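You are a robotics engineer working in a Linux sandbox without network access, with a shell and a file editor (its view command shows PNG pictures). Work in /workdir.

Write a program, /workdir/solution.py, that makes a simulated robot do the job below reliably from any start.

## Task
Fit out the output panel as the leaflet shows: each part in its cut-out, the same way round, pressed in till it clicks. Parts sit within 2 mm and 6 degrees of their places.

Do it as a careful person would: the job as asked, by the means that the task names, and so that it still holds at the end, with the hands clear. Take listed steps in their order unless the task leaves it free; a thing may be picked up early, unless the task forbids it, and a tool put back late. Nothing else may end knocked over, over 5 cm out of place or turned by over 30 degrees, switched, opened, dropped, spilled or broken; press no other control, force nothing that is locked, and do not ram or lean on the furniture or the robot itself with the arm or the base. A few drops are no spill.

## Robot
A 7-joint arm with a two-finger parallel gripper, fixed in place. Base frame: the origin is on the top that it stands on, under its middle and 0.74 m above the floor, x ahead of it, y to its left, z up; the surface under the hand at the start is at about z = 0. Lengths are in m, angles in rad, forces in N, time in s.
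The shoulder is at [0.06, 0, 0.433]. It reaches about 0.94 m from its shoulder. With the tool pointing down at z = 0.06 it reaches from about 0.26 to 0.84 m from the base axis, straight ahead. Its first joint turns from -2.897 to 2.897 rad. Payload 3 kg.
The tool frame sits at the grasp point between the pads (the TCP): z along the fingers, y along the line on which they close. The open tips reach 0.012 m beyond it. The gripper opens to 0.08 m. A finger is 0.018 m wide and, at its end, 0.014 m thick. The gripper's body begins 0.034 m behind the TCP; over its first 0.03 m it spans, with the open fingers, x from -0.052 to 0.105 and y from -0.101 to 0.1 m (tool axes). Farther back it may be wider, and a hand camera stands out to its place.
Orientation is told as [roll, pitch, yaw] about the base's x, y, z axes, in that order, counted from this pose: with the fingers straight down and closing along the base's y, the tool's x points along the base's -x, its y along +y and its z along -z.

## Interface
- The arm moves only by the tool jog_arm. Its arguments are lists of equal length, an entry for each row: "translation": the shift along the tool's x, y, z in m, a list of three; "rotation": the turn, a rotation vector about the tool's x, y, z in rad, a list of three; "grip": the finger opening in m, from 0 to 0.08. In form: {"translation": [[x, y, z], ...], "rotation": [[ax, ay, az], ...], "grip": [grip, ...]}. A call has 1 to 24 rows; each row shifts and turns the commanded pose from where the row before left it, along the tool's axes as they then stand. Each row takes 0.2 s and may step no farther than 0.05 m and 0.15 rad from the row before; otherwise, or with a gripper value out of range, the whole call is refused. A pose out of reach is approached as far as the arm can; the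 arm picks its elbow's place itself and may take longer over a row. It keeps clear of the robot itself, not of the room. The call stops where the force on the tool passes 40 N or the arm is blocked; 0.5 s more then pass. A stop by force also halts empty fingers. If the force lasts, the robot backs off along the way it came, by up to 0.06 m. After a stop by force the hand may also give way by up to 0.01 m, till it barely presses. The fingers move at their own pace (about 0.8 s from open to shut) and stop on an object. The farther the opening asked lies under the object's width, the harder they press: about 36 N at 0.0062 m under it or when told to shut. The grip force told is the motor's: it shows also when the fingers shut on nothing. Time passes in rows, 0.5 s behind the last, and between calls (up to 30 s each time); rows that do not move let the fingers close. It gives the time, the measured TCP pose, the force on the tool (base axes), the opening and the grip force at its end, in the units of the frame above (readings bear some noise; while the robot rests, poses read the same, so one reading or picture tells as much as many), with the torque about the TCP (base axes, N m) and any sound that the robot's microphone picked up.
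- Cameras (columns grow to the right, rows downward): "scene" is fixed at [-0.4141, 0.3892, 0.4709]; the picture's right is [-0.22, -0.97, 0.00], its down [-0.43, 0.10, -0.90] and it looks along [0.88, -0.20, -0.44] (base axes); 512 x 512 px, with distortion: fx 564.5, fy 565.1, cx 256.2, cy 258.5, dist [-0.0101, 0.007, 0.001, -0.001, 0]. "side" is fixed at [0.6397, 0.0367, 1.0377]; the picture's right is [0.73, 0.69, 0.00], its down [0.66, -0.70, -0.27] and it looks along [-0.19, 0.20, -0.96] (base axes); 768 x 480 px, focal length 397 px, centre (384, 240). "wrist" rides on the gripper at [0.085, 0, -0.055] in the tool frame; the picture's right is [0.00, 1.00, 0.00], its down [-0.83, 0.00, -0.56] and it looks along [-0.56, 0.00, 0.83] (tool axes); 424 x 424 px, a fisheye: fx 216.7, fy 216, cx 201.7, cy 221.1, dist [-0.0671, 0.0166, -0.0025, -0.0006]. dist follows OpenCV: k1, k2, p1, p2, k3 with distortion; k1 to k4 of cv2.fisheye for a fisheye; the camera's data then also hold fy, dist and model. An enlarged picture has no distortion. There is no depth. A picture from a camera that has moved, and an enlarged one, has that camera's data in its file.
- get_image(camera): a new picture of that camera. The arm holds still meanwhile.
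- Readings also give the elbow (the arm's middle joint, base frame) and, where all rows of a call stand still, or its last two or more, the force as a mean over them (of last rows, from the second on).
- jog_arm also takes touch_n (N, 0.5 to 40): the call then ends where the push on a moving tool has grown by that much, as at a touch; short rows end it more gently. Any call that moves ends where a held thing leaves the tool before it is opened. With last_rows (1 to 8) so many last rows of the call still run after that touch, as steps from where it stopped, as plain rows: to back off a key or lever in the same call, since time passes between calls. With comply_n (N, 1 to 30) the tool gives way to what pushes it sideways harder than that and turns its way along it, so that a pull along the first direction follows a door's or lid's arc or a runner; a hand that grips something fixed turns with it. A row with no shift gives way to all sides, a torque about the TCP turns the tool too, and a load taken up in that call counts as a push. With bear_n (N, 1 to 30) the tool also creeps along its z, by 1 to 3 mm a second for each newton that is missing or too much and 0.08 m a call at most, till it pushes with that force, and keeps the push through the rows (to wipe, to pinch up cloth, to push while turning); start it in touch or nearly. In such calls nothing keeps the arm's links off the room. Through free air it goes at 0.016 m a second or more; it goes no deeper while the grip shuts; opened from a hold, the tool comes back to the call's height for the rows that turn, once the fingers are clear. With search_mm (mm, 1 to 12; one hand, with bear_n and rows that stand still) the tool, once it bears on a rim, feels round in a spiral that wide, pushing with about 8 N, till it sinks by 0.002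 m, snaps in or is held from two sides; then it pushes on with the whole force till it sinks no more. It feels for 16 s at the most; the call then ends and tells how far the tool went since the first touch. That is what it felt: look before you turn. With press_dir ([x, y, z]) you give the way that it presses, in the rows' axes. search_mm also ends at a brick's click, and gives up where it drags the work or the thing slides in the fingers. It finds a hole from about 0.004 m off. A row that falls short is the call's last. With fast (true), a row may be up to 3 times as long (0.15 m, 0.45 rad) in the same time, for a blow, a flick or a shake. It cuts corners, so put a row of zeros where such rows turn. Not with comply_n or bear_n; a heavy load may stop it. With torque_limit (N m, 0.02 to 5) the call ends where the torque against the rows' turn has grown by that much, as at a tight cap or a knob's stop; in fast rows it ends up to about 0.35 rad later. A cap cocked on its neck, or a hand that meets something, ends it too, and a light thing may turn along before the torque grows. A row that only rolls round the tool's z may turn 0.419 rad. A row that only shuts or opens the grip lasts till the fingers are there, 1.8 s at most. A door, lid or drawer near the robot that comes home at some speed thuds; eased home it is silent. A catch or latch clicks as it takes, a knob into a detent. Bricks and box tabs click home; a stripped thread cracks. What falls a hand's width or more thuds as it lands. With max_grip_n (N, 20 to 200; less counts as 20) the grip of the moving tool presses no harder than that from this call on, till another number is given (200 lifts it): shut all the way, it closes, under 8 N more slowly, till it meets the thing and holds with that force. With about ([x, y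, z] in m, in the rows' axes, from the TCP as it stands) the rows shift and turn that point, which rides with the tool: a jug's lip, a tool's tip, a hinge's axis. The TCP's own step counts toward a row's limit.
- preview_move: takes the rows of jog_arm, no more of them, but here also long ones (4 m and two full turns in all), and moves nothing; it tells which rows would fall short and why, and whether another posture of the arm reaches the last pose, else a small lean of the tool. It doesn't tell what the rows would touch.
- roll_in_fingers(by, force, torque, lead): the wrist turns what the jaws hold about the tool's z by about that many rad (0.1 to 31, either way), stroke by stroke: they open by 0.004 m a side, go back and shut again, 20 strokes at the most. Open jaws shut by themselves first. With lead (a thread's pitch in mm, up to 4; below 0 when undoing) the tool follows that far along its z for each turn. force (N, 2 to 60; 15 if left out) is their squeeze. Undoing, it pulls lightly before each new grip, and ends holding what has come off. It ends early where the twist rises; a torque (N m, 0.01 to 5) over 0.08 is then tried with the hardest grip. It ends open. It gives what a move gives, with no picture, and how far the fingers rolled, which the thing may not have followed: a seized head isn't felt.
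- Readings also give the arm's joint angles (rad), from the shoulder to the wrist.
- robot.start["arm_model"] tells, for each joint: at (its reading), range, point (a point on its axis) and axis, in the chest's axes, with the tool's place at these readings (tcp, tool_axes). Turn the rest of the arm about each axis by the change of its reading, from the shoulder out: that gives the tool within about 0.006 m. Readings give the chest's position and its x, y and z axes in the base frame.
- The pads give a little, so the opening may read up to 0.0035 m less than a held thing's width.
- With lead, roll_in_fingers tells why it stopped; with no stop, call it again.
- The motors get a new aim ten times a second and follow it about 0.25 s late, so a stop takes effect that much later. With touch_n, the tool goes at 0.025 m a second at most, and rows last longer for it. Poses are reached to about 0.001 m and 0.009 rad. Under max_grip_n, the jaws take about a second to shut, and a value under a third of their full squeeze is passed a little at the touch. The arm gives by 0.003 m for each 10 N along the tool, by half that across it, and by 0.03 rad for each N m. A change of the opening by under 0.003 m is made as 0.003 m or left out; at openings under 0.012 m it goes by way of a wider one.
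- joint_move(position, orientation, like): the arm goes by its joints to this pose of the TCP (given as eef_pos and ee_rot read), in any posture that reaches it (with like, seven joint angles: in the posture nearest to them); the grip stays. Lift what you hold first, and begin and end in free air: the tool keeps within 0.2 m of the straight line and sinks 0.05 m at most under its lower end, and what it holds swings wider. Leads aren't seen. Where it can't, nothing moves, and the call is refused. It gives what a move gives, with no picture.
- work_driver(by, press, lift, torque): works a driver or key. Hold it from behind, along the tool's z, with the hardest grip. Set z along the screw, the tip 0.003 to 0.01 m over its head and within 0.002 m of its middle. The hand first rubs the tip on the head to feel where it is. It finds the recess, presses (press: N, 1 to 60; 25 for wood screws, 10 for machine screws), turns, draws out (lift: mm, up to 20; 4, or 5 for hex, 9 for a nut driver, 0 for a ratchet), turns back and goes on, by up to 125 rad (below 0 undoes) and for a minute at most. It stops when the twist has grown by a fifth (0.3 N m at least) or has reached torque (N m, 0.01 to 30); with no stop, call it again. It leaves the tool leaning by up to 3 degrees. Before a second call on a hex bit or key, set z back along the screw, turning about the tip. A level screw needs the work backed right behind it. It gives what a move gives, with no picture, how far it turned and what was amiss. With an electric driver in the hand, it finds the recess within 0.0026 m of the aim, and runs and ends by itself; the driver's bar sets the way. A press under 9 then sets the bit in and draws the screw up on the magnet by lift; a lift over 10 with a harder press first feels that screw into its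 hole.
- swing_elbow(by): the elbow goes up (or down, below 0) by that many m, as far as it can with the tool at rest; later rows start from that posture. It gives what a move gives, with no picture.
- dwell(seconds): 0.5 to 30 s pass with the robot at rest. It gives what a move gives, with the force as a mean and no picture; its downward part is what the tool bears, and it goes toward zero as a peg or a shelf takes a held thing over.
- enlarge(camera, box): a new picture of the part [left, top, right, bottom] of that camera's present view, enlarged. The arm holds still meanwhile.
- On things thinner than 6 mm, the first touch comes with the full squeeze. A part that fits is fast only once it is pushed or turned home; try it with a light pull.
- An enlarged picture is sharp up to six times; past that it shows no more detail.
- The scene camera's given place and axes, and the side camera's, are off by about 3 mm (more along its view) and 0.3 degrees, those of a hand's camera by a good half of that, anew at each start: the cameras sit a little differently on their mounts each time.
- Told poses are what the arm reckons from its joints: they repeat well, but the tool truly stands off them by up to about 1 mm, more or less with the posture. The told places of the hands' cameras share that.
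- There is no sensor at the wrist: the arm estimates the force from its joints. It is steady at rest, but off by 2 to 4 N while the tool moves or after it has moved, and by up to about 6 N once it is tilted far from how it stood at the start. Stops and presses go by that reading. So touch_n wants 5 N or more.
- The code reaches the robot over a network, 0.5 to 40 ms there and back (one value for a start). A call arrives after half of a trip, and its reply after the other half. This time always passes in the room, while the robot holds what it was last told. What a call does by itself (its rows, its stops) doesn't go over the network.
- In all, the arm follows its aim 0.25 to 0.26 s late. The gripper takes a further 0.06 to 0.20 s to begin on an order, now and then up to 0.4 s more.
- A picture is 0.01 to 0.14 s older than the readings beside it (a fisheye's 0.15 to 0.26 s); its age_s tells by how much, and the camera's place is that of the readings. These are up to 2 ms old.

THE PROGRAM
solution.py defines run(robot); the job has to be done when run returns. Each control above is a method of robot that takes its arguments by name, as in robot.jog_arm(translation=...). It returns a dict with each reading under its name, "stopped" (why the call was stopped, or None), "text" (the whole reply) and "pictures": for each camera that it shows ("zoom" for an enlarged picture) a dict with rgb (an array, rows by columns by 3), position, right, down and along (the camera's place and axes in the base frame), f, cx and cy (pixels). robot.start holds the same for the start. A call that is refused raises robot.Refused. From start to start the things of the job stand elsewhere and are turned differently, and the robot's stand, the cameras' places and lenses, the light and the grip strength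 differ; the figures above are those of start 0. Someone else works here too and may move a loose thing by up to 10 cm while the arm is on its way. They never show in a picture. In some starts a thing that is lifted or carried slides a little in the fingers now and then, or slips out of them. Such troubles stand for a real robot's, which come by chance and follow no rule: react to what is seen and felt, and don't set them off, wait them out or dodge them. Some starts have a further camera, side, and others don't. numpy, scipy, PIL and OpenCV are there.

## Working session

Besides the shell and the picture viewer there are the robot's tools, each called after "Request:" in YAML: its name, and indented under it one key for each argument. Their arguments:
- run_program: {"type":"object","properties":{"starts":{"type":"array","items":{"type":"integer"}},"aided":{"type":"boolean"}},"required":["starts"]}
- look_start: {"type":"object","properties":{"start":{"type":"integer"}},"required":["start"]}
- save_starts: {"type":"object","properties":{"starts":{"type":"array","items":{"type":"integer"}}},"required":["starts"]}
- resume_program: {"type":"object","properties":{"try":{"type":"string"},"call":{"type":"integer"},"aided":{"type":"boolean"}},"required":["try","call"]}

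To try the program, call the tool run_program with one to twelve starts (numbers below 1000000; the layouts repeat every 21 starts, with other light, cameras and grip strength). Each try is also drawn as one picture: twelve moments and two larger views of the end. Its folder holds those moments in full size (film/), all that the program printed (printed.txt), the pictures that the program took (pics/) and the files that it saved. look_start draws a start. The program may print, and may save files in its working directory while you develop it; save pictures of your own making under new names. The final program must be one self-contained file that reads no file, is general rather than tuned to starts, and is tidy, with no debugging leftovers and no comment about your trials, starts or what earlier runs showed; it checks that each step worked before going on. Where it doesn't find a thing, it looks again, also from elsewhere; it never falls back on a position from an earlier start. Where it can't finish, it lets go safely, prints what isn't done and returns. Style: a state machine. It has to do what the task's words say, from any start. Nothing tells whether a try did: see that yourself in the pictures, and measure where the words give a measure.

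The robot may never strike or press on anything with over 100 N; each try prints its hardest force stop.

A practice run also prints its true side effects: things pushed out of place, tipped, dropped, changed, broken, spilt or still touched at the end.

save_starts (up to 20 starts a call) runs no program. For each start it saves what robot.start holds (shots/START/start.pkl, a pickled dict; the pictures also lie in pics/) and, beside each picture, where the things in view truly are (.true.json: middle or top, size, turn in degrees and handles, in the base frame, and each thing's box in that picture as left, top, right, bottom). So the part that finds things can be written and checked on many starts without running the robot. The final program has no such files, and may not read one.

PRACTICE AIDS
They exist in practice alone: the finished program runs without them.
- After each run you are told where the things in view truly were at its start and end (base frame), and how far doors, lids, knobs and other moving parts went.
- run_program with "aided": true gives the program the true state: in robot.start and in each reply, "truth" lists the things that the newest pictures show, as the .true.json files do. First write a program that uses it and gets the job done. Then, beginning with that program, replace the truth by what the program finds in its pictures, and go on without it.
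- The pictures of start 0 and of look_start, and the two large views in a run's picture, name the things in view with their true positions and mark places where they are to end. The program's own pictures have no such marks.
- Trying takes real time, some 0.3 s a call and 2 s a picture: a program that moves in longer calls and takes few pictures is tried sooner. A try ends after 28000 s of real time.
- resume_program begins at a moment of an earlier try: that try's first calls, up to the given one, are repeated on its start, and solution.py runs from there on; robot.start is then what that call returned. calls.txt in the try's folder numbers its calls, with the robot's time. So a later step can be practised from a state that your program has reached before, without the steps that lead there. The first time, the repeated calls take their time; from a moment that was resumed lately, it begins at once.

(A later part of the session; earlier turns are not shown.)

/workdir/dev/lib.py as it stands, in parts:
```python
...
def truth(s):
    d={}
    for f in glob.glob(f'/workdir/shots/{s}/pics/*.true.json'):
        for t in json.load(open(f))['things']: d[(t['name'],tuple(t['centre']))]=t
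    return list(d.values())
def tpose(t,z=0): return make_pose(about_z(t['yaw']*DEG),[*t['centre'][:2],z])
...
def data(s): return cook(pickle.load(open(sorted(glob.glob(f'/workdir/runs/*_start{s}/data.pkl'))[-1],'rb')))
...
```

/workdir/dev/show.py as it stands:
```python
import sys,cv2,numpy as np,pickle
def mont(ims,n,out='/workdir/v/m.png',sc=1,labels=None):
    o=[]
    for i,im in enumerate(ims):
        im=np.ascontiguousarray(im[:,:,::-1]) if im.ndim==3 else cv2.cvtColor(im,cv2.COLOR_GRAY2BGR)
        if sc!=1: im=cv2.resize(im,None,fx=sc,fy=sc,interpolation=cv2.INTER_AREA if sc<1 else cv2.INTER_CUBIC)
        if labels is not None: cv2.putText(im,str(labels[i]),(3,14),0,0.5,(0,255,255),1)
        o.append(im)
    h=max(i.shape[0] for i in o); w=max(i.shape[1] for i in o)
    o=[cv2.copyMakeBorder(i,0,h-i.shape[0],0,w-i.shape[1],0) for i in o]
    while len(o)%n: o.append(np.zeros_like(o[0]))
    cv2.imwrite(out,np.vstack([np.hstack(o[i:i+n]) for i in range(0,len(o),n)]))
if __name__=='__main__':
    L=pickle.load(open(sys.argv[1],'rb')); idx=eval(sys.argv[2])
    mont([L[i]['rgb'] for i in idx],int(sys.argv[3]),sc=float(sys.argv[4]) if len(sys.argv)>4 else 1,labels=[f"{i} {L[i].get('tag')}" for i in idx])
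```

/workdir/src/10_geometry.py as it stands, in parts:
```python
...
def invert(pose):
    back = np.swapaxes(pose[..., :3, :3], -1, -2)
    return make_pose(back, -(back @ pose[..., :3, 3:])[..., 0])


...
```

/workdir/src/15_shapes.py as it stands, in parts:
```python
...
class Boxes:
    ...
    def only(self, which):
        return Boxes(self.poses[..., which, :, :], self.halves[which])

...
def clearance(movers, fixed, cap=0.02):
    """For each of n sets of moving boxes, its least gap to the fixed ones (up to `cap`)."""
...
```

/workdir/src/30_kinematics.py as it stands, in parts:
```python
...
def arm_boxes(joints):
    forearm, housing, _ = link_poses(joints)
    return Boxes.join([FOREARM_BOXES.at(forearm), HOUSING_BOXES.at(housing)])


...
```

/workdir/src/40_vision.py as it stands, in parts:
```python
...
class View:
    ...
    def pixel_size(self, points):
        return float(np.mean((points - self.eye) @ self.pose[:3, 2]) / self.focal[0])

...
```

```bash
cd /workdir; cat src/40_vision.py src/50_bench.py src/60_arm.py
```

```text
# ---------------------------------------------------------------------------------------------
# Pictures, and fitting shapes to their edges
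# ---------------------------------------------------------------------------------------------

class View:
    """A picture of the hand's camera; `mount` corrects the camera's told place."""

    def __init__(self, picture, mount, opening):
        self.rgb, self.opening = picture['rgb'], opening
        axes = np.array([picture['right'], picture['down'], picture['along']], float).T
        self.told = make_pose(Rotation.from_matrix(axes).as_matrix(), picture['position'])
        self.pose = self.told @ mount
        self.tool = self.told @ invert(CAMERA_IN_TOOL)
        self.focal = np.array([picture['f'], picture.get('fy', picture['f'])], float)
        self.middle = np.array([picture['cx'], picture['cy']]) - 0.5
        self.fisheye = picture['dist'] if picture.get('model') == 'fisheye' else None
        self.size = np.array(self.rgb.shape[1::-1])
        self._tones = {}

    @property
    def eye(self):
        return self.pose[:3, 3]

    @cached_property
    def hand(self):
        """The hand as a shape that blocks the view, and its pose."""
        boxes = Boxes.join([HAND_BOXES.only([0]), finger_boxes(self.opening)])
        return boxes.grown(1.2 * MM).as_screen(), self.tool

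    def project(self, points):
        local = (points - self.eye) @ self.pose[:3, :3]
        if self.fisheye is None:
            plane = local[..., :2] / np.maximum(local[..., 2:], 1e-4)
        else:
            angle = np.arctan2(length(local[..., :2]), local[..., 2])
            bent = angle * (1 + sum(k * angle ** (2 * i + 2) for i, k in enumerate(self.fisheye)))
            plane = unit(local[..., :2]) * bent[..., None]
        return plane * self.focal + self.middle

    def rays(self, pixels):
        """Unit rays through pixels of an enlarged picture."""
        plane = (pixels - self.middle) / self.focal
        return unit(np.c_[plane, np.ones(len(plane))] @ self.pose[:3, :3].T)

    def contains(self, pixels, border=0.0):
        return ((pixels >= border) & (pixels <= self.size - 1 - border)).all(-1)

    def shows(self, points, screens=(), slack=1.5 * MM):
        """Which points lie in the picture, hidden neither by the hand nor by the screens."""
        shown = self.contains(self.project(points), 3)
        for screen, place in (self.hand, *screens):
            back = invert(place)
            shown[shown] = ~screen.hides(carry(back, self.eye), carry(back, points[shown]), slack)
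        return shown

    def pixel_size(self, points):
        return float(np.mean((points - self.eye) @ self.pose[:3, 2]) / self.focal[0])

    def tones(self, blur):
        """The picture smoothed, on a scale on which dark and light edges weigh alike."""
        if blur not in self._tones:
            smooth = cv2.GaussianBlur(self.rgb.astype(np.float32), (0, 0), blur)
            self._tones[blur] = np.log(smooth + 20)
        return self._tones[blur]


def sample(image, pixels):
    """Values of an image at pixels (any leading axes)."""
    flat = pixels.reshape(len(pixels), -1, 2).astype(np.float32)
    values = cv2.remap(image, flat, None, cv2.INTER_LINEAR, borderMode=cv2.BORDER_REPLICATE)
    return values.reshape(pixels.shape[:-1] + image.shape[2:])


@dataclass
class Matches:
    """Edge samples of a shape in one view, and where the picture has an edge across each."""
    view: View
    samples: np.ndarray
    pixels: np.ndarray
    across: np.ndarray
    weight: np.ndarray
    scale: float

    def errors(self, pose):
        """How far the samples lie off the picture's edges, in m at their distance."""
        off = self.view.project(carry(pose, self.samples)) - self.pixels
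        return np.sum(off * self.across, 1) * self.scale


def match_edges(view, shape, pose, reach, screens):
    """Looks for the picture's edges within `reach` of the shape's; `screens` may hide it."""
    index = shape.visible_samples(carry(invert(pose), view.eye))
    index = index[view.shows(carry(pose, shape.samples[index]), screens)]
    if len(index) < 4:
        return None
    points = carry(pose, shape.samples[index])
    pixels = view.project(points)
    along = unit(view.project(points + 0.1 * MM * shape.tangents[index] @ pose[:3, :3].T) - pixels)
    across = along[:, ::-1] * [1, -1]
    scale = view.pixel_size(points)
    radius = max(reach / scale, 2.0)
    step = 1.0 if radius < 14 else 2.0
    offsets = np.arange(-np.ceil(radius / step) - 2, np.ceil(radius / step) + 3) * step
    strip = (pixels[:, None, None] + across[:, None, None] * offsets[:, None, None]
             + along[:, None, None] * np.array([-2.5, 0, 2.5])[:, None])
    profile = sample(view.tones(step), strip).mean(2)
    slope = length(profile[:, 2:] - profile[:, :-2])
    before, here, after = slope[:, :-2], slope[:, 1:-1], slope[:, 2:]
    offsets = offsets[2:-2]
    floor = np.clip(3 * np.percentile(slope, 25), 0.02, 0.06)
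    strength = np.clip((here - floor) / (here + 2 * floor), 0, 1) * ((here >= before) & (here > after))
    best = (strength * np.exp(-0.5 * (offsets / (0.7 * radius)) ** 2)).argmax(1)
    rows = np.arange(len(best))
    before, here, after = before[rows, best], here[rows, best], after[rows, best]
    fine = np.clip(0.5 * (before - after) / np.minimum(before - 2 * here + after, -1e-6), -0.5, 0.5)
    found = pixels + across * (offsets[best] + fine * step)[:, None]
    return Matches(view, shape.samples[index], found, across, strength[rows, best], scale)


def match_views(views, shape, pose, reach, screens):
    return [m for m in (match_edges(view, shape, pose, reach, screens) for view in views) if m]


def robust_step(errors, weight, spread, stiffness, pull=0.0):
    """One reweighted Gauss-Newton step for a function of a few small numbers."""
    count = len(stiffness)
    base = errors(np.zeros(count))
    jacobian = np.array([(errors(e) - base) / 1e-5 for e in np.eye(count) * 1e-5]).T
    step = np.zeros(count)
    for _ in range(4):
        w = weight / (1 + ((base + jacobian @ step) / spread) ** 2) ** 2 / spread ** 2
        normal = jacobian.T @ (jacobian * w[:, None]) + np.diag(stiffness)
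        step = -np.linalg.solve(normal, jacobian.T @ (w * base) + stiffness * pull)
    return step


def edge_support(found, errors):
    """The share of a shape's visible edges that the pictures bear out."""
    weight = np.concatenate([m.weight for m in found])
    tolerance = np.concatenate([np.full(len(m.weight), max(0.4 * MM, m.scale)) for m in found])
    return float(np.mean(np.minimum(3 * weight, 1) * np.exp(-0.5 * (errors / tolerance) ** 2)))


def fit_edges(views, shape, pose, reaches_mm, screens=(), free=(1, 1, 1, 1, 1, 1)):
    """Refines a pose on the edges in the views; also tells the share of edges borne out."""
    stiffness = np.where(free, [1 / (2 * MM) ** 2] * 3 + [1 / 0.1 ** 2] * 3, 1e16)
    support = 0.0
    for reach in np.array(reaches_mm) * MM:
        found = match_views(views, shape, pose, reach, screens)
        if not found:
            return pose, 0.0
        pivot = carry(pose, shape.middle)

        def errors(step):
            moved = nudge(pose, step, pivot)
            return np.concatenate([m.errors(moved) for m in found])

        step = robust_step(errors, np.concatenate([m.weight for m in found]), reach * 0.6, stiffness)
        support = edge_support(found, errors(step))
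        pose = nudge(pose, step, pivot)
    return pose, support


def calibrate(views, pallet, screens=()):
    """The pallet's pose and the camera's mount, from pictures of the cut-outs from all sides."""
    mount, support = np.eye(4), 0.0
    spreads = np.array([9 * MM, 9 * MM, 1 * MM, 0.002, 0.002, 0.1] + [2 * MM] * 3 + [0.004] * 3)
    for reach in np.array([5, 4, 3, 2, 1, 0.7, 0.5]) * MM:
        for view in views:
            view.pose = view.told @ mount
        found = match_views(views, CUT_OUTS, pallet, reach, screens)
        if not found:
            return pallet, mount, 0.0

        def stepped(step):
            return nudge(pallet, step[:6], pallet[:3, 3]), mount @ make_pose(turn(step[9:]), step[6:9])

        def errors(step):
            moved, remounted = stepped(step)
            for view in views:
                view.pose = view.told @ remounted
            return np.concatenate([m.errors(moved) for m in found])

        pull = np.r_[0, 0, pallet[2, 3], np.cross(Z, pallet[:3, 2]), mount[:3, 3], turn_vector(mount[:3, :3])]
        step = robust_step(errors, 0.02 * np.concatenate([m.weight for m in found]), reach * 0.5,
                           1 / spreads ** 2, pull)
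        support = edge_support(found, errors(step))
        pallet, mount = stepped(step)
    return pallet, mount, support


def find_pallet(view):
    """Where the orange trays and the light panel are in a picture, and how well they show."""
    cell, count = 5 * MM, 360
    axis = (np.arange(count) - count // 2) * cell
    blue, green, red = cv2.split(view.tones(0.7)[..., ::-1])
    orange = np.clip((red - blue) / 0.4, 0, 1) * np.clip((green - blue) / 0.15, 0, 1)
    light = np.clip((np.minimum(red, blue) - np.median(green)) / 0.3, 0, 1)
    layers = []
    for image, height, inside in ((orange, 22 * MM, np.isclose(GROUND, 22 * MM)),
                                  (light, PANEL_TOP * MM, np.isclose(GROUND, PANEL_TOP * MM))):
        pixels = view.project(grid(axis, axis, [height])[:, [1, 0, 2]]).reshape(count, count, 2)
        inside = cv2.resize(inside.astype(np.float32), None, fx=MM / cell, fy=MM / cell, interpolation=cv2.INTER_AREA)
        around = cv2.dilate(inside, np.ones((9, 9))) - inside
        template = inside / inside.sum() - around / around.sum()
        layers.append((np.pad(sample(image, pixels) * view.contains(pixels), 75), template))
    best = (-np.inf, None)
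    for yaw in np.arange(0, 360, 2.0):
        warp = cv2.getRotationMatrix2D((139.5, 79.5), -yaw, 1) + [[0, 0, 75 - 139.5], [0, 0, 75 - 79.5]]
        score = sum(cv2.matchTemplate(plan, cv2.warpAffine(template, warp, (151, 151)), cv2.TM_CCORR)
                    for plan, template in layers) / 2
        row, column = np.unravel_index(score.argmax(), score.shape)
        if score[row, column] > best[0]:
            best = (score[row, column], make_pose(about_z(yaw * DEG), [axis[column], axis[row], 0]))
    return best[1], best[0]


def find_leaflet(views, pallet):
    """The pose of the leaflet, a light board behind the pallet, and the share of edges seen."""
    options = grid(np.arange(-260, 261, 12) * MM, np.arange(120, 301, 8) * MM, np.arange(-15, 16, 3) * DEG)
    poses = pallet @ make_pose(about_z(options[:, 2]), np.c_[options[:, :2], np.zeros(len(options))])
    along, up = np.linspace(-0.19, 0.19, 9), np.linspace(0.02, 0.2, 5)
    inner, outer = (carry(LEAFLET_LEAN, np.vstack([grid(along, [gap], [0]), grid([gap - 0.21, 0.21 - gap], up, [0])]))
                    for gap in (0.008, -0.008))
    score = np.zeros(len(poses))
    for view in views:
        light = cv2.GaussianBlur(view.tones(1.0).min(2), (0, 0), 1.5)
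        inside, outside = (view.project(carry(poses, points)) for points in (inner, outer))
        step = np.clip(sample(light, inside) - sample(light, outside), -0.6, 0.6)
        score += np.sum(step * (view.contains(inside) & view.contains(outside)), 1)
    return fit_edges(views, LEAFLET, poses[score.argmax()], (10, 7, 5, 4), free=(1, 1, 0, 0, 0, 1))
# ---------------------------------------------------------------------------------------------
# What is known of the bench
# ---------------------------------------------------------------------------------------------

STAND = STAND_BOXES.grown(3 * MM).as_screen()
LEAFLET_ZONE = Boxes.of(((-450, 450), (130, 400), (0, 280)))


@dataclass(eq=False)
class Part:
    kind: Kind
    pose: np.ndarray
    facing_known: bool = False

    @property
    def centre(self):
        return carry(self.pose, self.kind.shape.middle)

    @property
    def boxes(self):
        return self.kind.boxes.at(self.pose)


class Bench:
    """The places of the pallet, the leaflet and the parts, as last seen."""

    def __init__(self, pallet):
        self.pallet = pallet
        self.leaflet = None
        self.loose = []
        self.fitted = {}

    def point(self, x, y, z):
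        """A point given in mm on the pallet."""
        return carry(self.pallet, np.array([x, y, z]) * MM)

    def parts(self, without=()):
        return [part for part in (*self.loose, *self.fitted.values()) if part not in without]

    def scenery(self, without=()):
        """Everything that shows in pictures, as shapes with their poses."""
        fixed = [(FIXTURE, self.pallet), (STAND, np.eye(4))]
        if self.leaflet is not None:
            fixed.append((LEAFLET, self.leaflet))
        return fixed + [(part.kind.shape, part.pose) for part in self.parts(without)]

    def obstacles(self, without=()):
        leaflet = LEAFLET_ZONE.at(self.pallet) if self.leaflet is None else LEAFLET_BOXES.at(self.leaflet)
        return Boxes.join([FIXTURE_BOXES.at(self.pallet), STAND_BOXES, leaflet]
                          + [part.boxes for part in self.parts(without)])

    def in_sight(self, eyes, points):
        """Which points (columns) the fixed things leave in sight of which eyes (rows)."""
        origins, ends = np.repeat(eyes, len(points), 0), np.tile(points, (len(eyes), 1))
        clear = np.ones(len(ends), bool)
        for shape, pose in self.scenery(without=self.parts()):
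            back = invert(pose)
            depth = shape.cast(carry(back, origins), unit(ends - origins) @ back[:3, :3].T)[0]
            clear &= depth > length(ends - origins) - 8 * MM
        return clear.reshape(len(eyes), -1)
# ---------------------------------------------------------------------------------------------
# Moving the arm and taking pictures
# ---------------------------------------------------------------------------------------------

TRAVEL_ROOM = 12 * MM


def room_to_move(joints, bulk, obstacles):
    """For each posture, the least gap between the obstacles and the arm with `bulk` on its tool."""
    return np.minimum(clearance(bulk.at(tool_pose(joints)), obstacles), clearance(arm_boxes(joints), obstacles))


def joint_path(start, end):
    return np.linspace(start, end, int(length(end - start) / 0.02) + 2)


def routes(start, goal, bulk, obstacles):
    """Yields clear ways between two postures as lists of postures, the shortest first.

    Near an end that is tight itself a way may be as tight, and it may leave a box that the arm's
    own coarse boxes overlap at the outset.
    """
    def detours(joints):
        lifted, cost = best_postures(raised(tool_pose(joints), np.array([0.04, 0.1, 0.2])), joints)
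        tucked = [np.array([joints[0], lean, 0, elbow, 0, wrist, joints[6]])
                  for lean, elbow, wrist in ((0.1, 2.0, 1.0), (-0.3, 2.0, 1.4))]
        return [[]] + [[q] for q in (*lifted[np.isfinite(cost)], *tucked)]

    obstacles = obstacles.only([clearance(arm_boxes(start[None]), obstacles.only([i]))[0] > 0
                                for i in range(len(obstacles.halves))])
    ends = np.array([start, goal])
    end_room = room_to_move(ends, bulk, obstacles)
    checked = {}

    def is_clear(a, b):
        key = (a.tobytes(), b.tobytes())
        if key not in checked:
            path = joint_path(a, b)
            needed = (end_room - 2 * MM + 0.04 * length(path[:, None] - ends)).min(1)
            checked[key] = np.all(room_to_move(path, bulk, obstacles) >= np.minimum(needed, TRAVEL_ROOM))
        return checked[key]

    ways = [[start, *first, *last, goal] for first, last in product(detours(start), detours(goal))]
    for way in sorted(ways, key=lambda w: np.sum(length(np.diff(w, axis=0)) + 0.3)):
        if all(is_clear(a, b) for a, b in zip(way, way[1:])):
            yield way[1:]


def pieces(start, end):
    """Postures that cut a move by joints into parts in which the tool stays near a straight line."""
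    path = tool_pose(np.linspace(start, end, 13))[:, :3, 3]
    bulge = length(path - np.linspace(path[0], path[-1], 13)).max()
    sag = min(path[0, 2], path[-1, 2]) - path[:, 2].min()
    if bulge < 0.12 and sag < 0.03:
        return [end]
    return pieces(start, (start + end) / 2) + pieces((start + end) / 2, end)


class Arm:
    """The robot's controls in terms of poses.  `aim` is the pose last commanded."""

    def __init__(self, robot):
        self.robot = robot
        self.mount = np.eye(4)
        self.load = None
        self.read(robot.start)
        self.aim, self.grip = self.pose, FULL_OPENING
        self.lens = View(robot.start['pictures']['wrist'], self.mount, self.opening)

    def read(self, reply):
        self.reply = reply
        self.pose = make_pose(Rotation.from_euler('xyz', reply['ee_rot']).as_matrix() @ TOOL_DOWN, reply['eef_pos'])
        self.joints = np.array(reply['joint angles'])
        self.opening = reply['opening']

    @property
    def bulk(self):
        """The hand and what it holds, in the tool's frame."""
        return Boxes.join([HAND_BOXES, finger_boxes(self.opening)] + ([self.load] if self.load else []))

    def line(self, goal, step=0.02, **options):
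        """Moves the tool along a straight line; tells whether it got to the end."""
        distance, angle = pose_gap(self.aim, goal)
        count = int(max(1, np.ceil(distance / step), np.ceil(angle / 0.1)))
        twist = turn_vector(self.aim[:3, :3].T @ goal[:3, :3]) / count
        stride = (goal[:3, 3] - self.aim[:3, 3]) / count
        shifts = (stride @ (self.aim[:3, :3] @ turn(np.outer(np.arange(count), twist)))).tolist()
        for first in range(0, count, 24):
            rows = shifts[first:first + 24]
            self.read(self.robot.jog_arm(translation=rows, rotation=[twist.tolist()] * len(rows),
                                         grip=[self.grip] * len(rows), **options))
            if self.reply['stopped']:
                self.aim = self.pose
                return False
        self.aim = goal
        return pose_gap(self.pose, goal)[0] < 5 * MM

    def set_grip(self, opening, **options):
        self.grip = float(np.clip(opening, 0, FULL_OPENING))
        self.read(self.robot.jog_arm(translation=[[0, 0, 0]], rotation=[[0, 0, 0]], grip=[self.grip], **options))

    def settle(self):
        self.read(self.robot.dwell(seconds=0.5))

    def swing(self, joints):
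        """Moves by joints; tells whether the arm got there."""
        for piece in pieces(self.joints, joints):
            goal = tool_pose(piece)
            angles = Rotation.from_matrix(goal[:3, :3] @ TOOL_DOWN).as_euler('xyz')
            try:
                self.read(self.robot.joint_move(position=goal[:3, 3].tolist(), orientation=angles.tolist(),
                                                like=piece.tolist()))
            except self.robot.Refused:
                return False
            self.aim = self.pose if self.reply['stopped'] else goal
            if self.reply['stopped']:
                return False
        return True

    def travel(self, joints, obstacles):
        """Goes to a posture round the obstacles; tells whether the arm got there."""
        for attempt in range(3):
            way = next(islice(routes(self.joints, joints, self.bulk, obstacles), attempt, None), None)
            if way is None:
                return False
            if all(self.swing(posture) for posture in way):
                return True
            if self.reply['stopped']:
                return False
        return False

    def overview(self):
        """The whole picture of the hand's camera."""
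        self.settle()
        return View(self.robot.get_image(camera='wrist')['pictures']['wrist'], self.mount, self.opening)

    def close_up(self, point, radius):
        """An enlarged picture of a ball round a point."""
        self.lens.pose = self.pose @ CAMERA_IN_TOOL @ self.mount
        pixels = self.lens.project(point + radius * sphere_points(60)) + 0.5
        half = np.clip(np.ptp(pixels, axis=0).max() / 2, 24, 130)
        middle = np.clip((pixels.min(0) + pixels.max(0)) / 2, half, self.lens.size - half)
        box = [int(round(edge)) for edge in (*(middle - half), *(middle + half))]
        return View(self.robot.enlarge(camera='wrist', box=box)['pictures']['zoom'], self.mount, self.opening)

    def look_round(self, bench, spots, radius, distance, slants):
        """Close-ups of the spots from as many places as there are slants, well apart."""
        spots = np.array(spots)
        target = spots.mean(0)
        azimuth, slant, far = grid(np.arange(0, 360, 15) * DEG, np.array([5, 20, 35, 48, 60]) * DEG, [1, 1.3, 1.7]).T
        level = about_z(azimuth) @ TOOL_DOWN
        sight = (level @ about_y(-slant))[:, :, 2]
        eyes = target - (distance * far)[:, None] * sight
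        over_fingers = max(0, (length(spots - target).max() + radius) / distance - 0.3)
        axes = level @ about_y(CAMERA_SLANT - slant - 0.8 * over_fingers) @ CAMERA_IN_TOOL[:3, :3]
        joints, cost = best_postures(make_pose(axes, eyes) @ invert(CAMERA_IN_TOOL))
        obstacles = bench.obstacles()
        cost = 0.25 * cost + 0.8 * (far - 1)
        cost[room_to_move(joints, self.bulk, obstacles) < 1.5 * TRAVEL_ROOM] = np.inf
        ring = (0.7 if len(spots) > 1 else 0.25) * radius * np.array([X, Y, -X, -Y, 0 * Z])
        in_sight = bench.in_sight(eyes, (spots[:, None] + ring).reshape(-1, 3))
        wanted, apart = np.ones(in_sight.shape[1]), np.full(len(cost), 55 * DEG)
        views, slants = [], list(slants)
        for _ in range(len(slants) + 4):
            total = (cost + 0.05 * length(joints - self.joints) + 0.7 * np.abs(slant - slants[0] * DEG)
                     - 1.3 * apart - 2.5 * in_sight @ wanted / wanted.sum())
            best = total.argmin()
            if not np.isfinite(total[best]):
                break
            cost[best] = np.inf
            if self.travel(joints[best], obstacles):
                self.settle()
                views += [self.close_up(spot, radius) for spot in spots]
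                apart = np.minimum(apart, angle_between(sight, sight[best]))
                wanted[in_sight[best]] *= 0.4
                slants.pop(0)
                if not slants:
                    break
        return views
```

```bash
cd /workdir; cat dev/lib.py dev/rec.py solution.py; head -c 1500 runs/012_start5/log.txt
```

```text
import sys,glob,pickle,time,json,os
sys.path.insert(0,'/workdir/dev')
from show import mont
for _f in sorted(glob.glob('/workdir/src/*.py')): exec(compile(open(_f).read(),_f,'exec'))
np.set_printoptions(suppress=True,precision=3,linewidth=170)
def draw(v,items,im=None,gamma=0.7):
    if im is None: im=(255*(v.rgb/255.)**gamma).astype(np.uint8)
    for sh,pose,col in items:
        idx=sh.visible_samples(carry(invert(pose),v.eye)); u=v.project(carry(pose,sh.samples[idx])); u=np.round(u[v.contains(u,1)]).astype(int)
        im[u[:,1],u[:,0]]=col
        if sh.radius>0.1: im[u[:,1]+1,u[:,0]]=col; im[u[:,1],u[:,0]+1]=col
    return im
def truth(s):
    d={}
    for f in glob.glob(f'/workdir/shots/{s}/pics/*.true.json'):
        for t in json.load(open(f))['things']: d[(t['name'],tuple(t['centre']))]=t
    return list(d.values())
def tpose(t,z=0): return make_pose(about_z(t['yaw']*DEG),[*t['centre'][:2],z])
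def cook(x):
    if isinstance(x,tuple) and len(x)==2 and isinstance(x[0],str) and x[0]=='view':
        v=View.__new__(View); v.__dict__.update(x[1]); return v
    if isinstance(x,dict): return {k:cook(v) for k,v in x.items()}
    if isinstance(x,list): return [cook(v) for v in x]
    return x
def data(s): return cook(pickle.load(open(sorted(glob.glob(f'/workdir/runs/*_start{s}/data.pkl'))[-1],'rb')))
def wire(im,v,B,col):
    for P,h in zip(B.poses,B.halves):
        c=np.array([[i,j,k] for i in(-1,1) for j in (-1,1) for k in (-1,1)])*h
        for a in range(8):
            for b in (1,2,4):
                if not a&b:
                    p=carry(P,np.linspace(c[a],c[a|b],12)); p=p[(p-v.eye)@v.pose[:3,2]>0.01]
                    if len(p)>1: cv2.polylines(im,[np.clip(v.project(p)*16,-1e6,1e6).astype(np.int32)],False,col,1,cv2.LINE_AA,4)
    return im
import pickle,time
class Rec:
    """Logs every call of the robot."""
    def __init__(s,robot):
        s.robot=robot; s.start=robot.start; s.Refused=robot.Refused; s.f=open('log.txt','w',buffering=1); s.t0=time.time(); s.n=0; s.truth=robot.start.get('truth')
    def log(s,*a): print(*a,file=s.f)
    def __getattr__(s,name):
        def call(**kw):
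            t=time.time(); s.n+=1
            short={k:v for k,v in kw.items() if k not in('translation','rotation','grip','like','position','orientation')}
            if 'grip' in kw: short['n']=len(kw['grip']); short['g']=round(kw['grip'][-1],4)
            try: r=getattr(s.robot,name)(**kw)
            except s.Refused as e: s.log(f'  #{s.n} {name} REFUSED {e}',kw); raise
            if r.get('truth'): s.truth=r['truth']
            ex={k:v for k,v in r.items() if k not in('text','pictures','truth','time_s','eef_pos','ee_rot','wrist_force','wrist_torque','opening','grasp_force','joint angles','elbow','chest position','chest axes',"joints allow a turn about the tool's z of") and v is not None}
            dq=f" dq={max(abs(a-b) for a,b in zip(kw['like'],r['joint angles'])):.2f} q={[round(x,2) for x in r['joint angles']]}" if 'like' in kw else ''
            if name not in('dwell','enlarge') or ex: s.log(f"  #{s.n} {name} t={r.get('time_s')} real={t-s.t0:.0f}+{time.time()-t:.1f} {short} {r.get('eef_pos')} F={r.get('wrist_force')} op={r.get('opening')}{dq}",ex or '')
            return r
        return call
import sys; sys.path.insert(0,'/workdir/dev')
from lib import *
from rec import Rec
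def run(robot):
    robot=Rec(robot); arm=Arm(robot); D={}
    T={}
    def note():
        for t in robot.truth: T[(t['name'],tuple(np.round(t['centre'],2)))]=t
    note()
    arm.grip=0.0
    arm.line(raised(arm.pose,max(0.02,0.38-arm.pose[2,3])),0.04)
    v=arm.overview(); pal,sc=find_pallet(v); pal,sup=fit_edges([v],FIXTURE,pal,(10,7,5,4),free=(1,1,0,0,0,1)); print('pallet',sc,sup)
    b=Bench(pal); D['over']=v; note()
    V=arm.look_round(b,[b.point(x,200,80) for x in(-130,130)],0.2,0.48,(20,20)); D['leaf']=V; note()
    b.leaflet,sup=find_leaflet(V,b.pallet); print('leaflet',sup)
    V=arm.look_round(b,[b.point(x,0,48) for x in(-60,70)],0.065,0.22,(35,5,48,20)); D['cal']=V
    b.pallet,arm.mount,sup=calibrate(V,b.pallet); print('cal',sup,arm.mount[:3,3]*1e3,b.pallet[:3,3])
    D['above']=arm.look_round(b,[carry(b.leaflet@LEAFLET_LEAN,[0.155,0.072,0])+0.012*Z],0.06,0.25,(48,))
    for side,x in (('L',-250),('R',270)):
        D[side]=arm.look_round(b,[b.point(x+i,j,15) for i in(-90,90) for j in (-100,100)],0.12,0.38,(20,20,35)); note()
    D['truth']=list(T.values()); D['parts']=[]
    for t in D['truth']:
        if 'panel' in t['name']: continue
        b.loose.append(Part(OUTLET,shift(np.array(t['centre'])-[0,0,0.014])))
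    for t in D['truth']:
        if 'panel' in t['name']: continue
        c=np.array(t['centre']); D['parts'].append((t,arm.look_round(b,[c],0.05,0.19,(35,35,35))))
    D['pallet']=b.pallet; D['mount']=arm.mount; D['leaflet']=b.leaflet
    def raw(x):
        if isinstance(x,View): x._tones={}; x.__dict__.pop('hand',None); return ('view',x.__dict__)
        if isinstance(x,dict): return {k:raw(v) for k,v in x.items()}
        if isinstance(x,(list,tuple)): return [raw(v) for v in x]
        return x
    pickle.dump(raw(D),open('data.pkl','wb')); print(len(D['parts']),[len(v) for t,v in D['parts']],time.time()-robot.t0)
  #1 jog_arm t=1.1 real=0+0.8 {'n': 3, 'g': 0.0} [-0.0903, 0.3228, 0.3799] F=[0.6, -0.5, 0.2] op=0.0 
  #2 dwell t=2.1 real=1+0.6 {'seconds': 0.5} [-0.0903, 0.323, 0.3797] F=[0.8, -0.8, 0.8] op=0.0 {'mean force': [0.76, -0.8, 0.84]}
  #3 get_image t=None real=1+0.7 {'camera': 'wrist'} None F=None op=None {'taken': ''}
  #4 joint_move REFUSED it found no way there; nothing moved {'position': [0.02352482124234964, 0.5245858164647227, 0.48146780427069974], 'orientation': [0.0, -0.06156585039886586, 1.3089969389957472], 'like': [1.4891750540034998, -0.1333387848622267, 0.15051938989489733, 2.104073846145151, -3.9445750757128227e-16, 1.1111151051411357, 0.32996211139940623]}
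  #5 joint_move REFUSED it found no way there; nothing moved {'position': [-0.09005196066816702, 0.3225579653148847, 0.41900693826778573], 'orientation': [0.0015944807101118624, 0.002921861609791687, -0.0013152357826411467], 'like': [0.8723914753538582, -1.0804160339620237, 0.9500109798974928, 2.604132664594534, 0.8141507089110934, 1.427672897401305, 1.3074506202022889]}
  #6 joint_move REFUSED it found no way there; nothing moved {'position': [0.023524821242349662, 0.5245858164647227, 0.5214678042707], 'orientation': [1.1102230246251565e-16, -0.06156585039886653, 1.308996938995747], 'like': [1.5053064746507958, -0.15017889849158977, 0.13304999378470544, 2.0198439011801192, 4.921243237763433e-16, 1.2123377088137013, 0.3284578834683094]}
  #7 joint_move REFUSED it found no way there; nothing moved {'position': 
```

```bash
cd /workdir; ls shots/5/pics runs/012_start5; cat dev/show.py; python3 -c "
import sys; sys.path.insert(0,'dev')
from lib import *
for s in range(40):
    d=pickle.load(open(f'shots/{s}/start.pkl','rb'))
    q=np.array(d['joint angles'])
    print(s,np.round(d['eef_pos'],3),q, round(clearance(arm_boxes(q[None]),STAND_BOXES.only([5,6]),0.2)[0],3), list(d['pictures']))
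"
```

```text
runs/012_start5:
calls.txt
data.pkl
film
film.png
log.txt
pics
printed.txt
solution.py

shots/5/pics:
000_scene.json
000_scene.png
000_scene.true.json
000_side.json
000_side.png
000_side.true.json
000_wrist.json
000_wrist.png
000_wrist.true.json
import sys,cv2,numpy as np,pickle
def mont(ims,n,out='/workdir/v/m.png',sc=1,labels=None):
    o=[]
    for i,im in enumerate(ims):
        im=np.ascontiguousarray(im[:,:,::-1]) if im.ndim==3 else cv2.cvtColor(im,cv2.COLOR_GRAY2BGR)
        if sc!=1: im=cv2.resize(im,None,fx=sc,fy=sc,interpolation=cv2.INTER_AREA if sc<1 else cv2.INTER_CUBIC)
        if labels is not None: cv2.putText(im,str(labels[i]),(3,14),0,0.5,(0,255,255),1)
        o.append(im)
    h=max(i.shape[0] for i in o); w=max(i.shape[1] for i in o)
    o=[cv2.copyMakeBorder(i,0,h-i.shape[0],0,w-i.shape[1],0) for i in o]
    while len(o)%n: o.append(np.zeros_like(o[0]))
    cv2.imwrite(out,np.vstack([np.hstack(o[i:i+n]) for i in range(0,len(o),n)]))
if __name__=='__main__':
    L=pickle.load(open(sys.argv[1],'rb')); idx=eval(sys.argv[2])
    mont([L[i]['rgb'] for i in idx],int(sys.argv[3]),sc=float(sys.argv[4]) if len(sys.argv)>4 else 1,labels=[f"{i} {L[i].get('tag')}" for i in idx])
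0 [0.294 0.386 0.286] [ 0.99  -0.045  0.037  2.548  0.003  0.641  1.025] 0.125 ['scene', 'wrist', 'side']
1 [0.358 0.327 0.328] [ 0.799 -0.159  0.033  2.546  0.007  0.754  0.827] 0.123 ['scene', 'wrist', 'side']
2 [ 0.228 -0.411  0.35 ] [-1.183 -0.197 -0.002  2.52  -0.002  0.819 -1.185] 0.138 ['scene', 'wrist', 'side']
3 [0.317 0.252 0.362] [ 0.73  -0.492  0.049  2.756  0.03   0.876  0.754] 0.114 ['scene', 'wrist', 'side']
4 [ 0.384 -0.266  0.28 ] [-0.679 -0.113 -0.009  2.655 -0.002  0.602 -0.686] 0.2 ['scene', 'wrist', 'side']
5 [-0.09   0.324  0.283] [ 0.845 -0.853  1.288  2.761  1.026  1.009  1.279] -0.036 ['scene', 'wrist', 'side']
6 [0.435 0.246 0.346] [ 0.559 -0.178  0.024  2.513  0.005  0.805  0.578] 0.11 ['scene', 'wrist', 'side']
7 [0.479 0.031 0.277] [ 0.026 -0.105  0.047  2.651  0.009  0.597  0.065] 0.15 ['scene', 'wrist', 'side']
8 [ 0.416 -0.25   0.332] [-0.599 -0.19  -0.012  2.566 -0.003  0.766 -0.607] 0.176 ['scene', 'wrist', 'side']
9 [ 0.453 -0.173  0.323] [ 0.365 -0.262 -0.794  2.583 -0.271  0.763 -0.215] 0.141 ['scene', 'wrist', 'side']
10 [0.374 0.334 0.291] [ 0.799 -0.038  0.016  2.524  0.     0.656  0.815] 0.125 ['scene', 'wrist', 'side']
11 [0.515 0.219 0.322] [ 0.445  0.024  0.005  2.346 -0.002  0.773  0.447] 0.146 ['scene', 'wrist', 'side']
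12 [0.478 0.082 0.298] [ 0.15  -0.141  0.044  2.621  0.01   0.661  0.187] 0.124 ['scene', 'wrist', 'side']
13 [ 0.22  -0.407  0.34 ] [-1.196 -0.197 -0.002  2.55   0.     0.787 -1.196] 0.137 ['scene', 'wrist', 'side']
14 [ 0.471 -0.116  0.303] [ 0.431 -0.195 -0.724  2.613 -0.204  0.686 -0.12 ] 0.15 ['scene', 'wrist', 'side']
15 [0.171 0.376 0.38 ] [ 1.257 -0.412  0.028  2.639  0.016  0.915  1.276] 0.106 ['scene', 'wrist', 'side']
16 [ 0.444 -0.194  0.32 ] [ 0.332 -0.253 -0.817  2.583 -0.271  0.75  -0.269] 0.15 ['scene', 'wrist', 'side']
17 [0.291 0.449 0.319] [1.089 0.03  0.007 2.349 0.    0.763 1.098] 0.123 ['scene', 'wrist', 'side']
18 [ 0.401 -0.272  0.306] [-0.635 -0.129 -0.037  2.583 -0.009  0.688 -0.667] 0.196 ['scene', 'wrist', 'side']
19 [ 0.482 -0.054  0.279] [ 0.379 -0.11  -0.518  2.634 -0.096  0.606 -0.058] 0.166 ['scene', 'wrist', 'side']
20 [0.374 0.244 0.357] [ 0.63  -0.353  0.03   2.651  0.014  0.843  0.648] 0.113 ['scene', 'wrist', 'side']
21 [0.452 0.33  0.344] [0.691 0.007 0.009 2.3   0.    0.834 0.702] 0.12 ['scene', 'wrist', 'side']
22 [0.371 0.408 0.365] [ 0.897 -0.023  0.023  2.278  0.     0.887  0.92 ] 0.126 ['scene', 'wrist', 'side']
23 [0.499 0.193 0.279] [0.405 0.044 0.009 2.457 0.    0.641 0.415] 0.157 ['scene', 'wrist', 'side']
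24 [0.492 0.089 0.289] [ 0.162 -0.077  0.042  2.58   0.005  0.639  0.197] 0.143 ['scene', 'wrist', 'side']
25 [ 0.517 -0.037  0.336] [ 0.159 -0.133 -0.241  2.489 -0.045  0.782 -0.049] 0.154 ['scene', 'wrist', 'side']
26 [0.25  0.346 0.342] [ 1.033 -0.335  0.035  2.679  0.016  0.798  1.056] 0.12 ['scene', 'wrist', 'side']
27 [0.471 0.028 0.292] [ 0.037 -0.166  0.033  2.67   0.009  0.637  0.061] 0.131 ['scene', 'wrist', 'side']
28 [ 0.43  -0.188  0.382] [-0.087 -0.365 -0.377  2.564 -0.164  0.925 -0.339] 0.112 ['scene', 'wrist', 'side']
29 [ 0.482 -0.082  0.323] [ 0.187 -0.199 -0.386  2.588 -0.11   0.74  -0.11 ] 0.142 ['scene', 'wrist', 'side']
30 [0.468 0.048 0.373] [ 0.103 -0.339  0.014  2.594  0.007  0.887  0.112] 0.071 ['scene', 'wrist', 'side']
31 [0.291 0.47  0.292] [ 1.108  0.127  0.005  2.302 -0.002  0.712  1.115] 0.123 ['scene', 'wrist', 'side']
32 [0.308 0.417 0.319] [ 1.014 -0.023  0.021  2.416  0.     0.749  1.035] 0.125 ['scene', 'wrist', 'side']
33 [0.438 0.134 0.378] [ 0.311 -0.377  0.03   2.615  0.014  0.904  0.33 ] 0.08 ['scene', 'wrist', 'side']
34 [-0.14 -0.54  0.28] [-1.894  0.279 -0.033  2.121  0.014  0.742 -1.936] 0.179 ['scene', 'wrist', 'side']
35 [0.416 0.127 0.375] [ 0.297 -0.45   0.047  2.684  0.026  0.906  0.323] 0.075 ['scene', 'wrist', 'side']
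36 [0.472 0.107 0.364] [ 0.222 -0.274  0.033  2.555  0.01   0.862  0.248] 0.075 ['scene', 'wrist', 'side']
37 [ 0.522 -0.076  0.363] [ 0.241 -0.159 -0.401  2.426 -0.08   0.864 -0.103] 0.155 ['scene', 'wrist', 'side']
38 [ 0.506 -0.067  0.337] [ 0.218 -0.164 -0.368  2.512 -0.084  0.785 -0.086] 0.15 ['scene', 'wrist', 'side']
39 [ 0.474 -0.101  0.33 ] [ 0.237 -0.236 -0.483  2.592 -0.157  0.766 -0.122] 0.133 ['scene', 'wrist', 'side']
```

```bash
cd /workdir; python3 -c "
import sys; sys.path.insert(0,'dev')
from lib import *
ims=[]
for s in (5,34):
    d=pickle.load(open(f'shots/{s}/start.pkl','rb'))
    ims+=[d['pictures'][k]['rgb'] for k in ('scene','side','wrist')]
mont(ims,3,sc=0.8)
for s in range(40):
    T=truth(s)
    p=[t for t in T if 'panel' in t['name']]
    if p:
        P=tpose(p[0]); print(s, s%21, np.round(p[0]['centre'],3), p[0]['yaw'], 'robot in pallet', invert(P)[:2,3])
"; grep -c REFUSED runs/012_start5/log.txt; grep -o 'REFUSED [^{]*' runs/012_start5/log.txt | sort | uniq -c
```

```text
0 0 [0.362 0.571 0.133] -2.0 robot in pallet [-0.342 -0.583]
1 1 [0.515 0.459 0.133] 0.0 robot in pallet [-0.515 -0.459]
2 2 [ 0.456 -0.187  0.042] -45.0 robot in pallet [-0.455 -0.19 ]
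3 3 [0.455 0.24  0.042] 0.0 robot in pallet [-0.455 -0.24 ]
4 4 [ 0.491 -0.081  0.042] -45.0 robot in pallet [-0.404 -0.29 ]
5 5 [0.187 0.456 0.042] 45.0 robot in pallet [-0.455 -0.19 ]
6 6 [0.455 0.19  0.042] 0.0 robot in pallet [-0.455 -0.19 ]
7 7 [0.455 0.29  0.042] 0.0 robot in pallet [-0.455 -0.29 ]
10 10 [0.455 0.29  0.042] 0.0 robot in pallet [-0.455 -0.29 ]
11 11 [0.405 0.29  0.042] 0.0 robot in pallet [-0.405 -0.29 ]
12 12 [0.355 0.29  0.042] 0.0 robot in pallet [-0.355 -0.29 ]
13 13 [ 0.24  -0.405  0.042] -90.0 robot in pallet [-0.405 -0.24 ]
14 14 [0.505 0.19  0.042] 0.0 robot in pallet [-0.505 -0.19 ]
15 15 [0.405 0.29  0.042] 0.0 robot in pallet [-0.405 -0.29 ]
16 16 [ 0.421 -0.081  0.042] -45.0 robot in pallet [-0.355 -0.24 ]
17 17 [0.262 0.568 0.133] -3.0 robot in pallet [-0.232 -0.581]
19 19 [0.405 0.29  0.042] 0.0 robot in pallet [-0.405 -0.29 ]
20 20 [0.405 0.29  0.042] 0.0 robot in pallet [-0.405 -0.29 ]
21 0 [0.405 0.29  0.042] 0.0 robot in pallet [-0.405 -0.29 ]
22 1 [0.515 0.459 0.133] 0.0 robot in pallet [-0.515 -0.459]
23 2 [0.634 0.016 0.133] -49.0 robot in pallet [-0.404 -0.489]
24 3 [0.455 0.24  0.042] 0.0 robot in pallet [-0.455 -0.24 ]
25 4 [ 0.491 -0.081  0.042] -45.0 robot in pallet [-0.404 -0.29 ]
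26 5 [0.187 0.456 0.042] 45.0 robot in pallet [-0.455 -0.19 ]
27 6 [0.455 0.19  0.042] 0.0 robot in pallet [-0.455 -0.19 ]
29 8 [0.505 0.14  0.042] 0.0 robot in pallet [-0.505 -0.14 ]
30 9 [0.505 0.19  0.042] 0.0 robot in pallet [-0.505 -0.19 ]
31 10 [0.435 0.561 0.133] 2.0 robot in pallet [-0.454 -0.545]
32 11 [0.355 0.54  0.133] 0.0 robot in pallet [-0.355 -0.54 ]
33 12 [0.355 0.29  0.042] 0.0 robot in pallet [-0.355 -0.29 ]
35 14 [0.505 0.19  0.042] 0.0 robot in pallet [-0.505 -0.19 ]
36 15 [0.405 0.29  0.042] 0.0 robot in pallet [-0.405 -0.29 ]
37 16 [0.628 0.072 0.133] -49.0 robot in pallet [-0.358 -0.521]
39 18 [0.505 0.14  0.042] 0.0 robot in pallet [-0.505 -0.14 ]
246
    246 REFUSED it found no way there; nothing moved 
```

View /workdir/v/m.png

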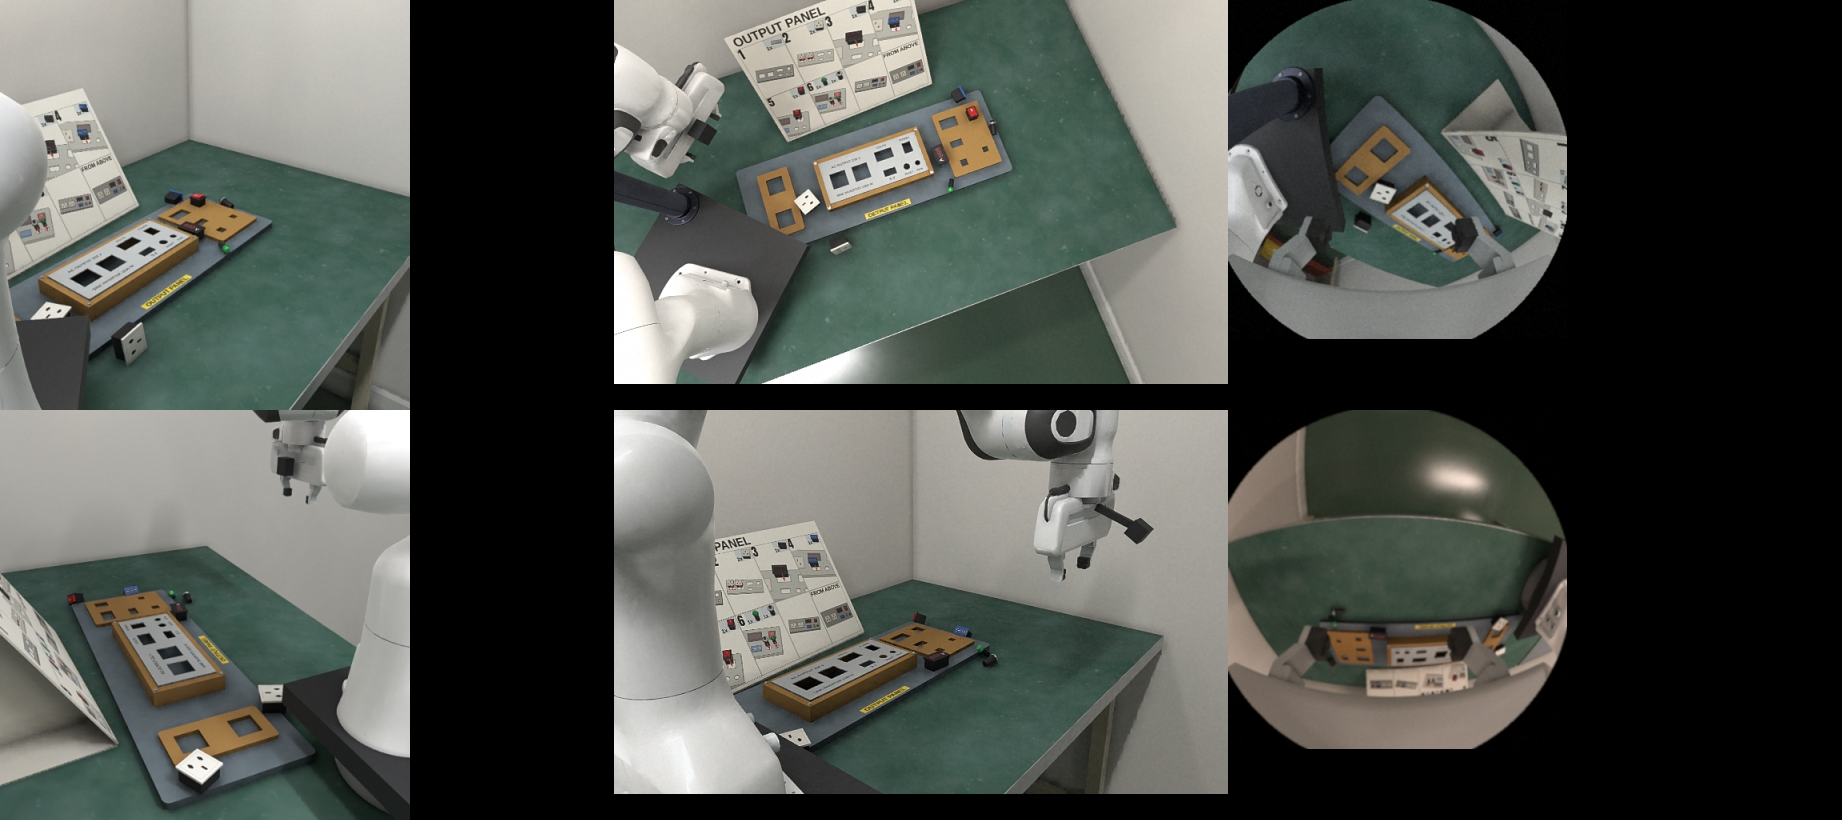

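```bash
cd /workdir; python3 -c "
import sys; sys.path.insert(0,'dev')
from lib import *
D=data(4)
print([v.rgb.shape for v in D['R']][:2], [v.rgb.shape for v in D['parts'][0][1]], [v.pixel_size(np.array(D['parts'][0][0]['centre'])) for v in D['parts'][0][1]])
for t,v in D['parts']: print(t)
mont([v.rgb for v in D['R']]+[v for t,V in D['parts'][:4] for v in [x.rgb for x in V]],8,sc=0.36)
"
```

```text
[(424, 424, 3), (424, 424, 3)] [(424, 424, 3), (424, 424, 3), (424, 424, 3)] [0.0002472140284604657, 0.00024572750480361303, 0.00024820315179056033]
{'name': 'mains outlet', 'centre': [0.296, -0.054, 0.028], 'size': [0.046, 0.046, 0.028], 'yaw': -67.0, 'tilt': 0, 'foot_top_z': [0.014, 0.042]}
{'name': 'mains outlet', 'centre': [0.283, 0.064, 0.028], 'size': [0.046, 0.046, 0.028], 'yaw': -45.0, 'tilt': 0, 'foot_top_z': [0.014, 0.042]}
{'name': 'volt meter', 'centre': [0.815, -0.278, 0.014], 'size': [0.05, 0.031, 0.026], 'yaw': -115.0, 'tilt': 83, 'foot_top_z': [-0.003, 0.031]}
{'name': 'charging module', 'centre': [0.736, -0.162, 0.024], 'size': [0.036, 0.022, 0.03], 'yaw': -82.0, 'tilt': 84, 'foot_top_z': [0.011, 0.036]}
{'name': 'rocker switch', 'centre': [0.735, -0.247, 0.031], 'size': [0.026, 0.032, 0.033], 'yaw': -45.0, 'tilt': 0, 'foot_top_z': [0.014, 0.047]}
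{'name': 'reset breaker', 'centre': [0.582, -0.224, 0.024], 'size': [0.022, 0.021, 0.039], 'yaw': -134.0, 'tilt': 84, 'foot_top_z': [0.011, 0.036]}
{'name': 'pilot lamp', 'centre': [0.585, -0.364, 0.008], 'size': [0.017, 0.017, 0.034], 'yaw': -126.0, 'tilt': 85, 'foot_top_z': [-0.006, 0.021]}
```

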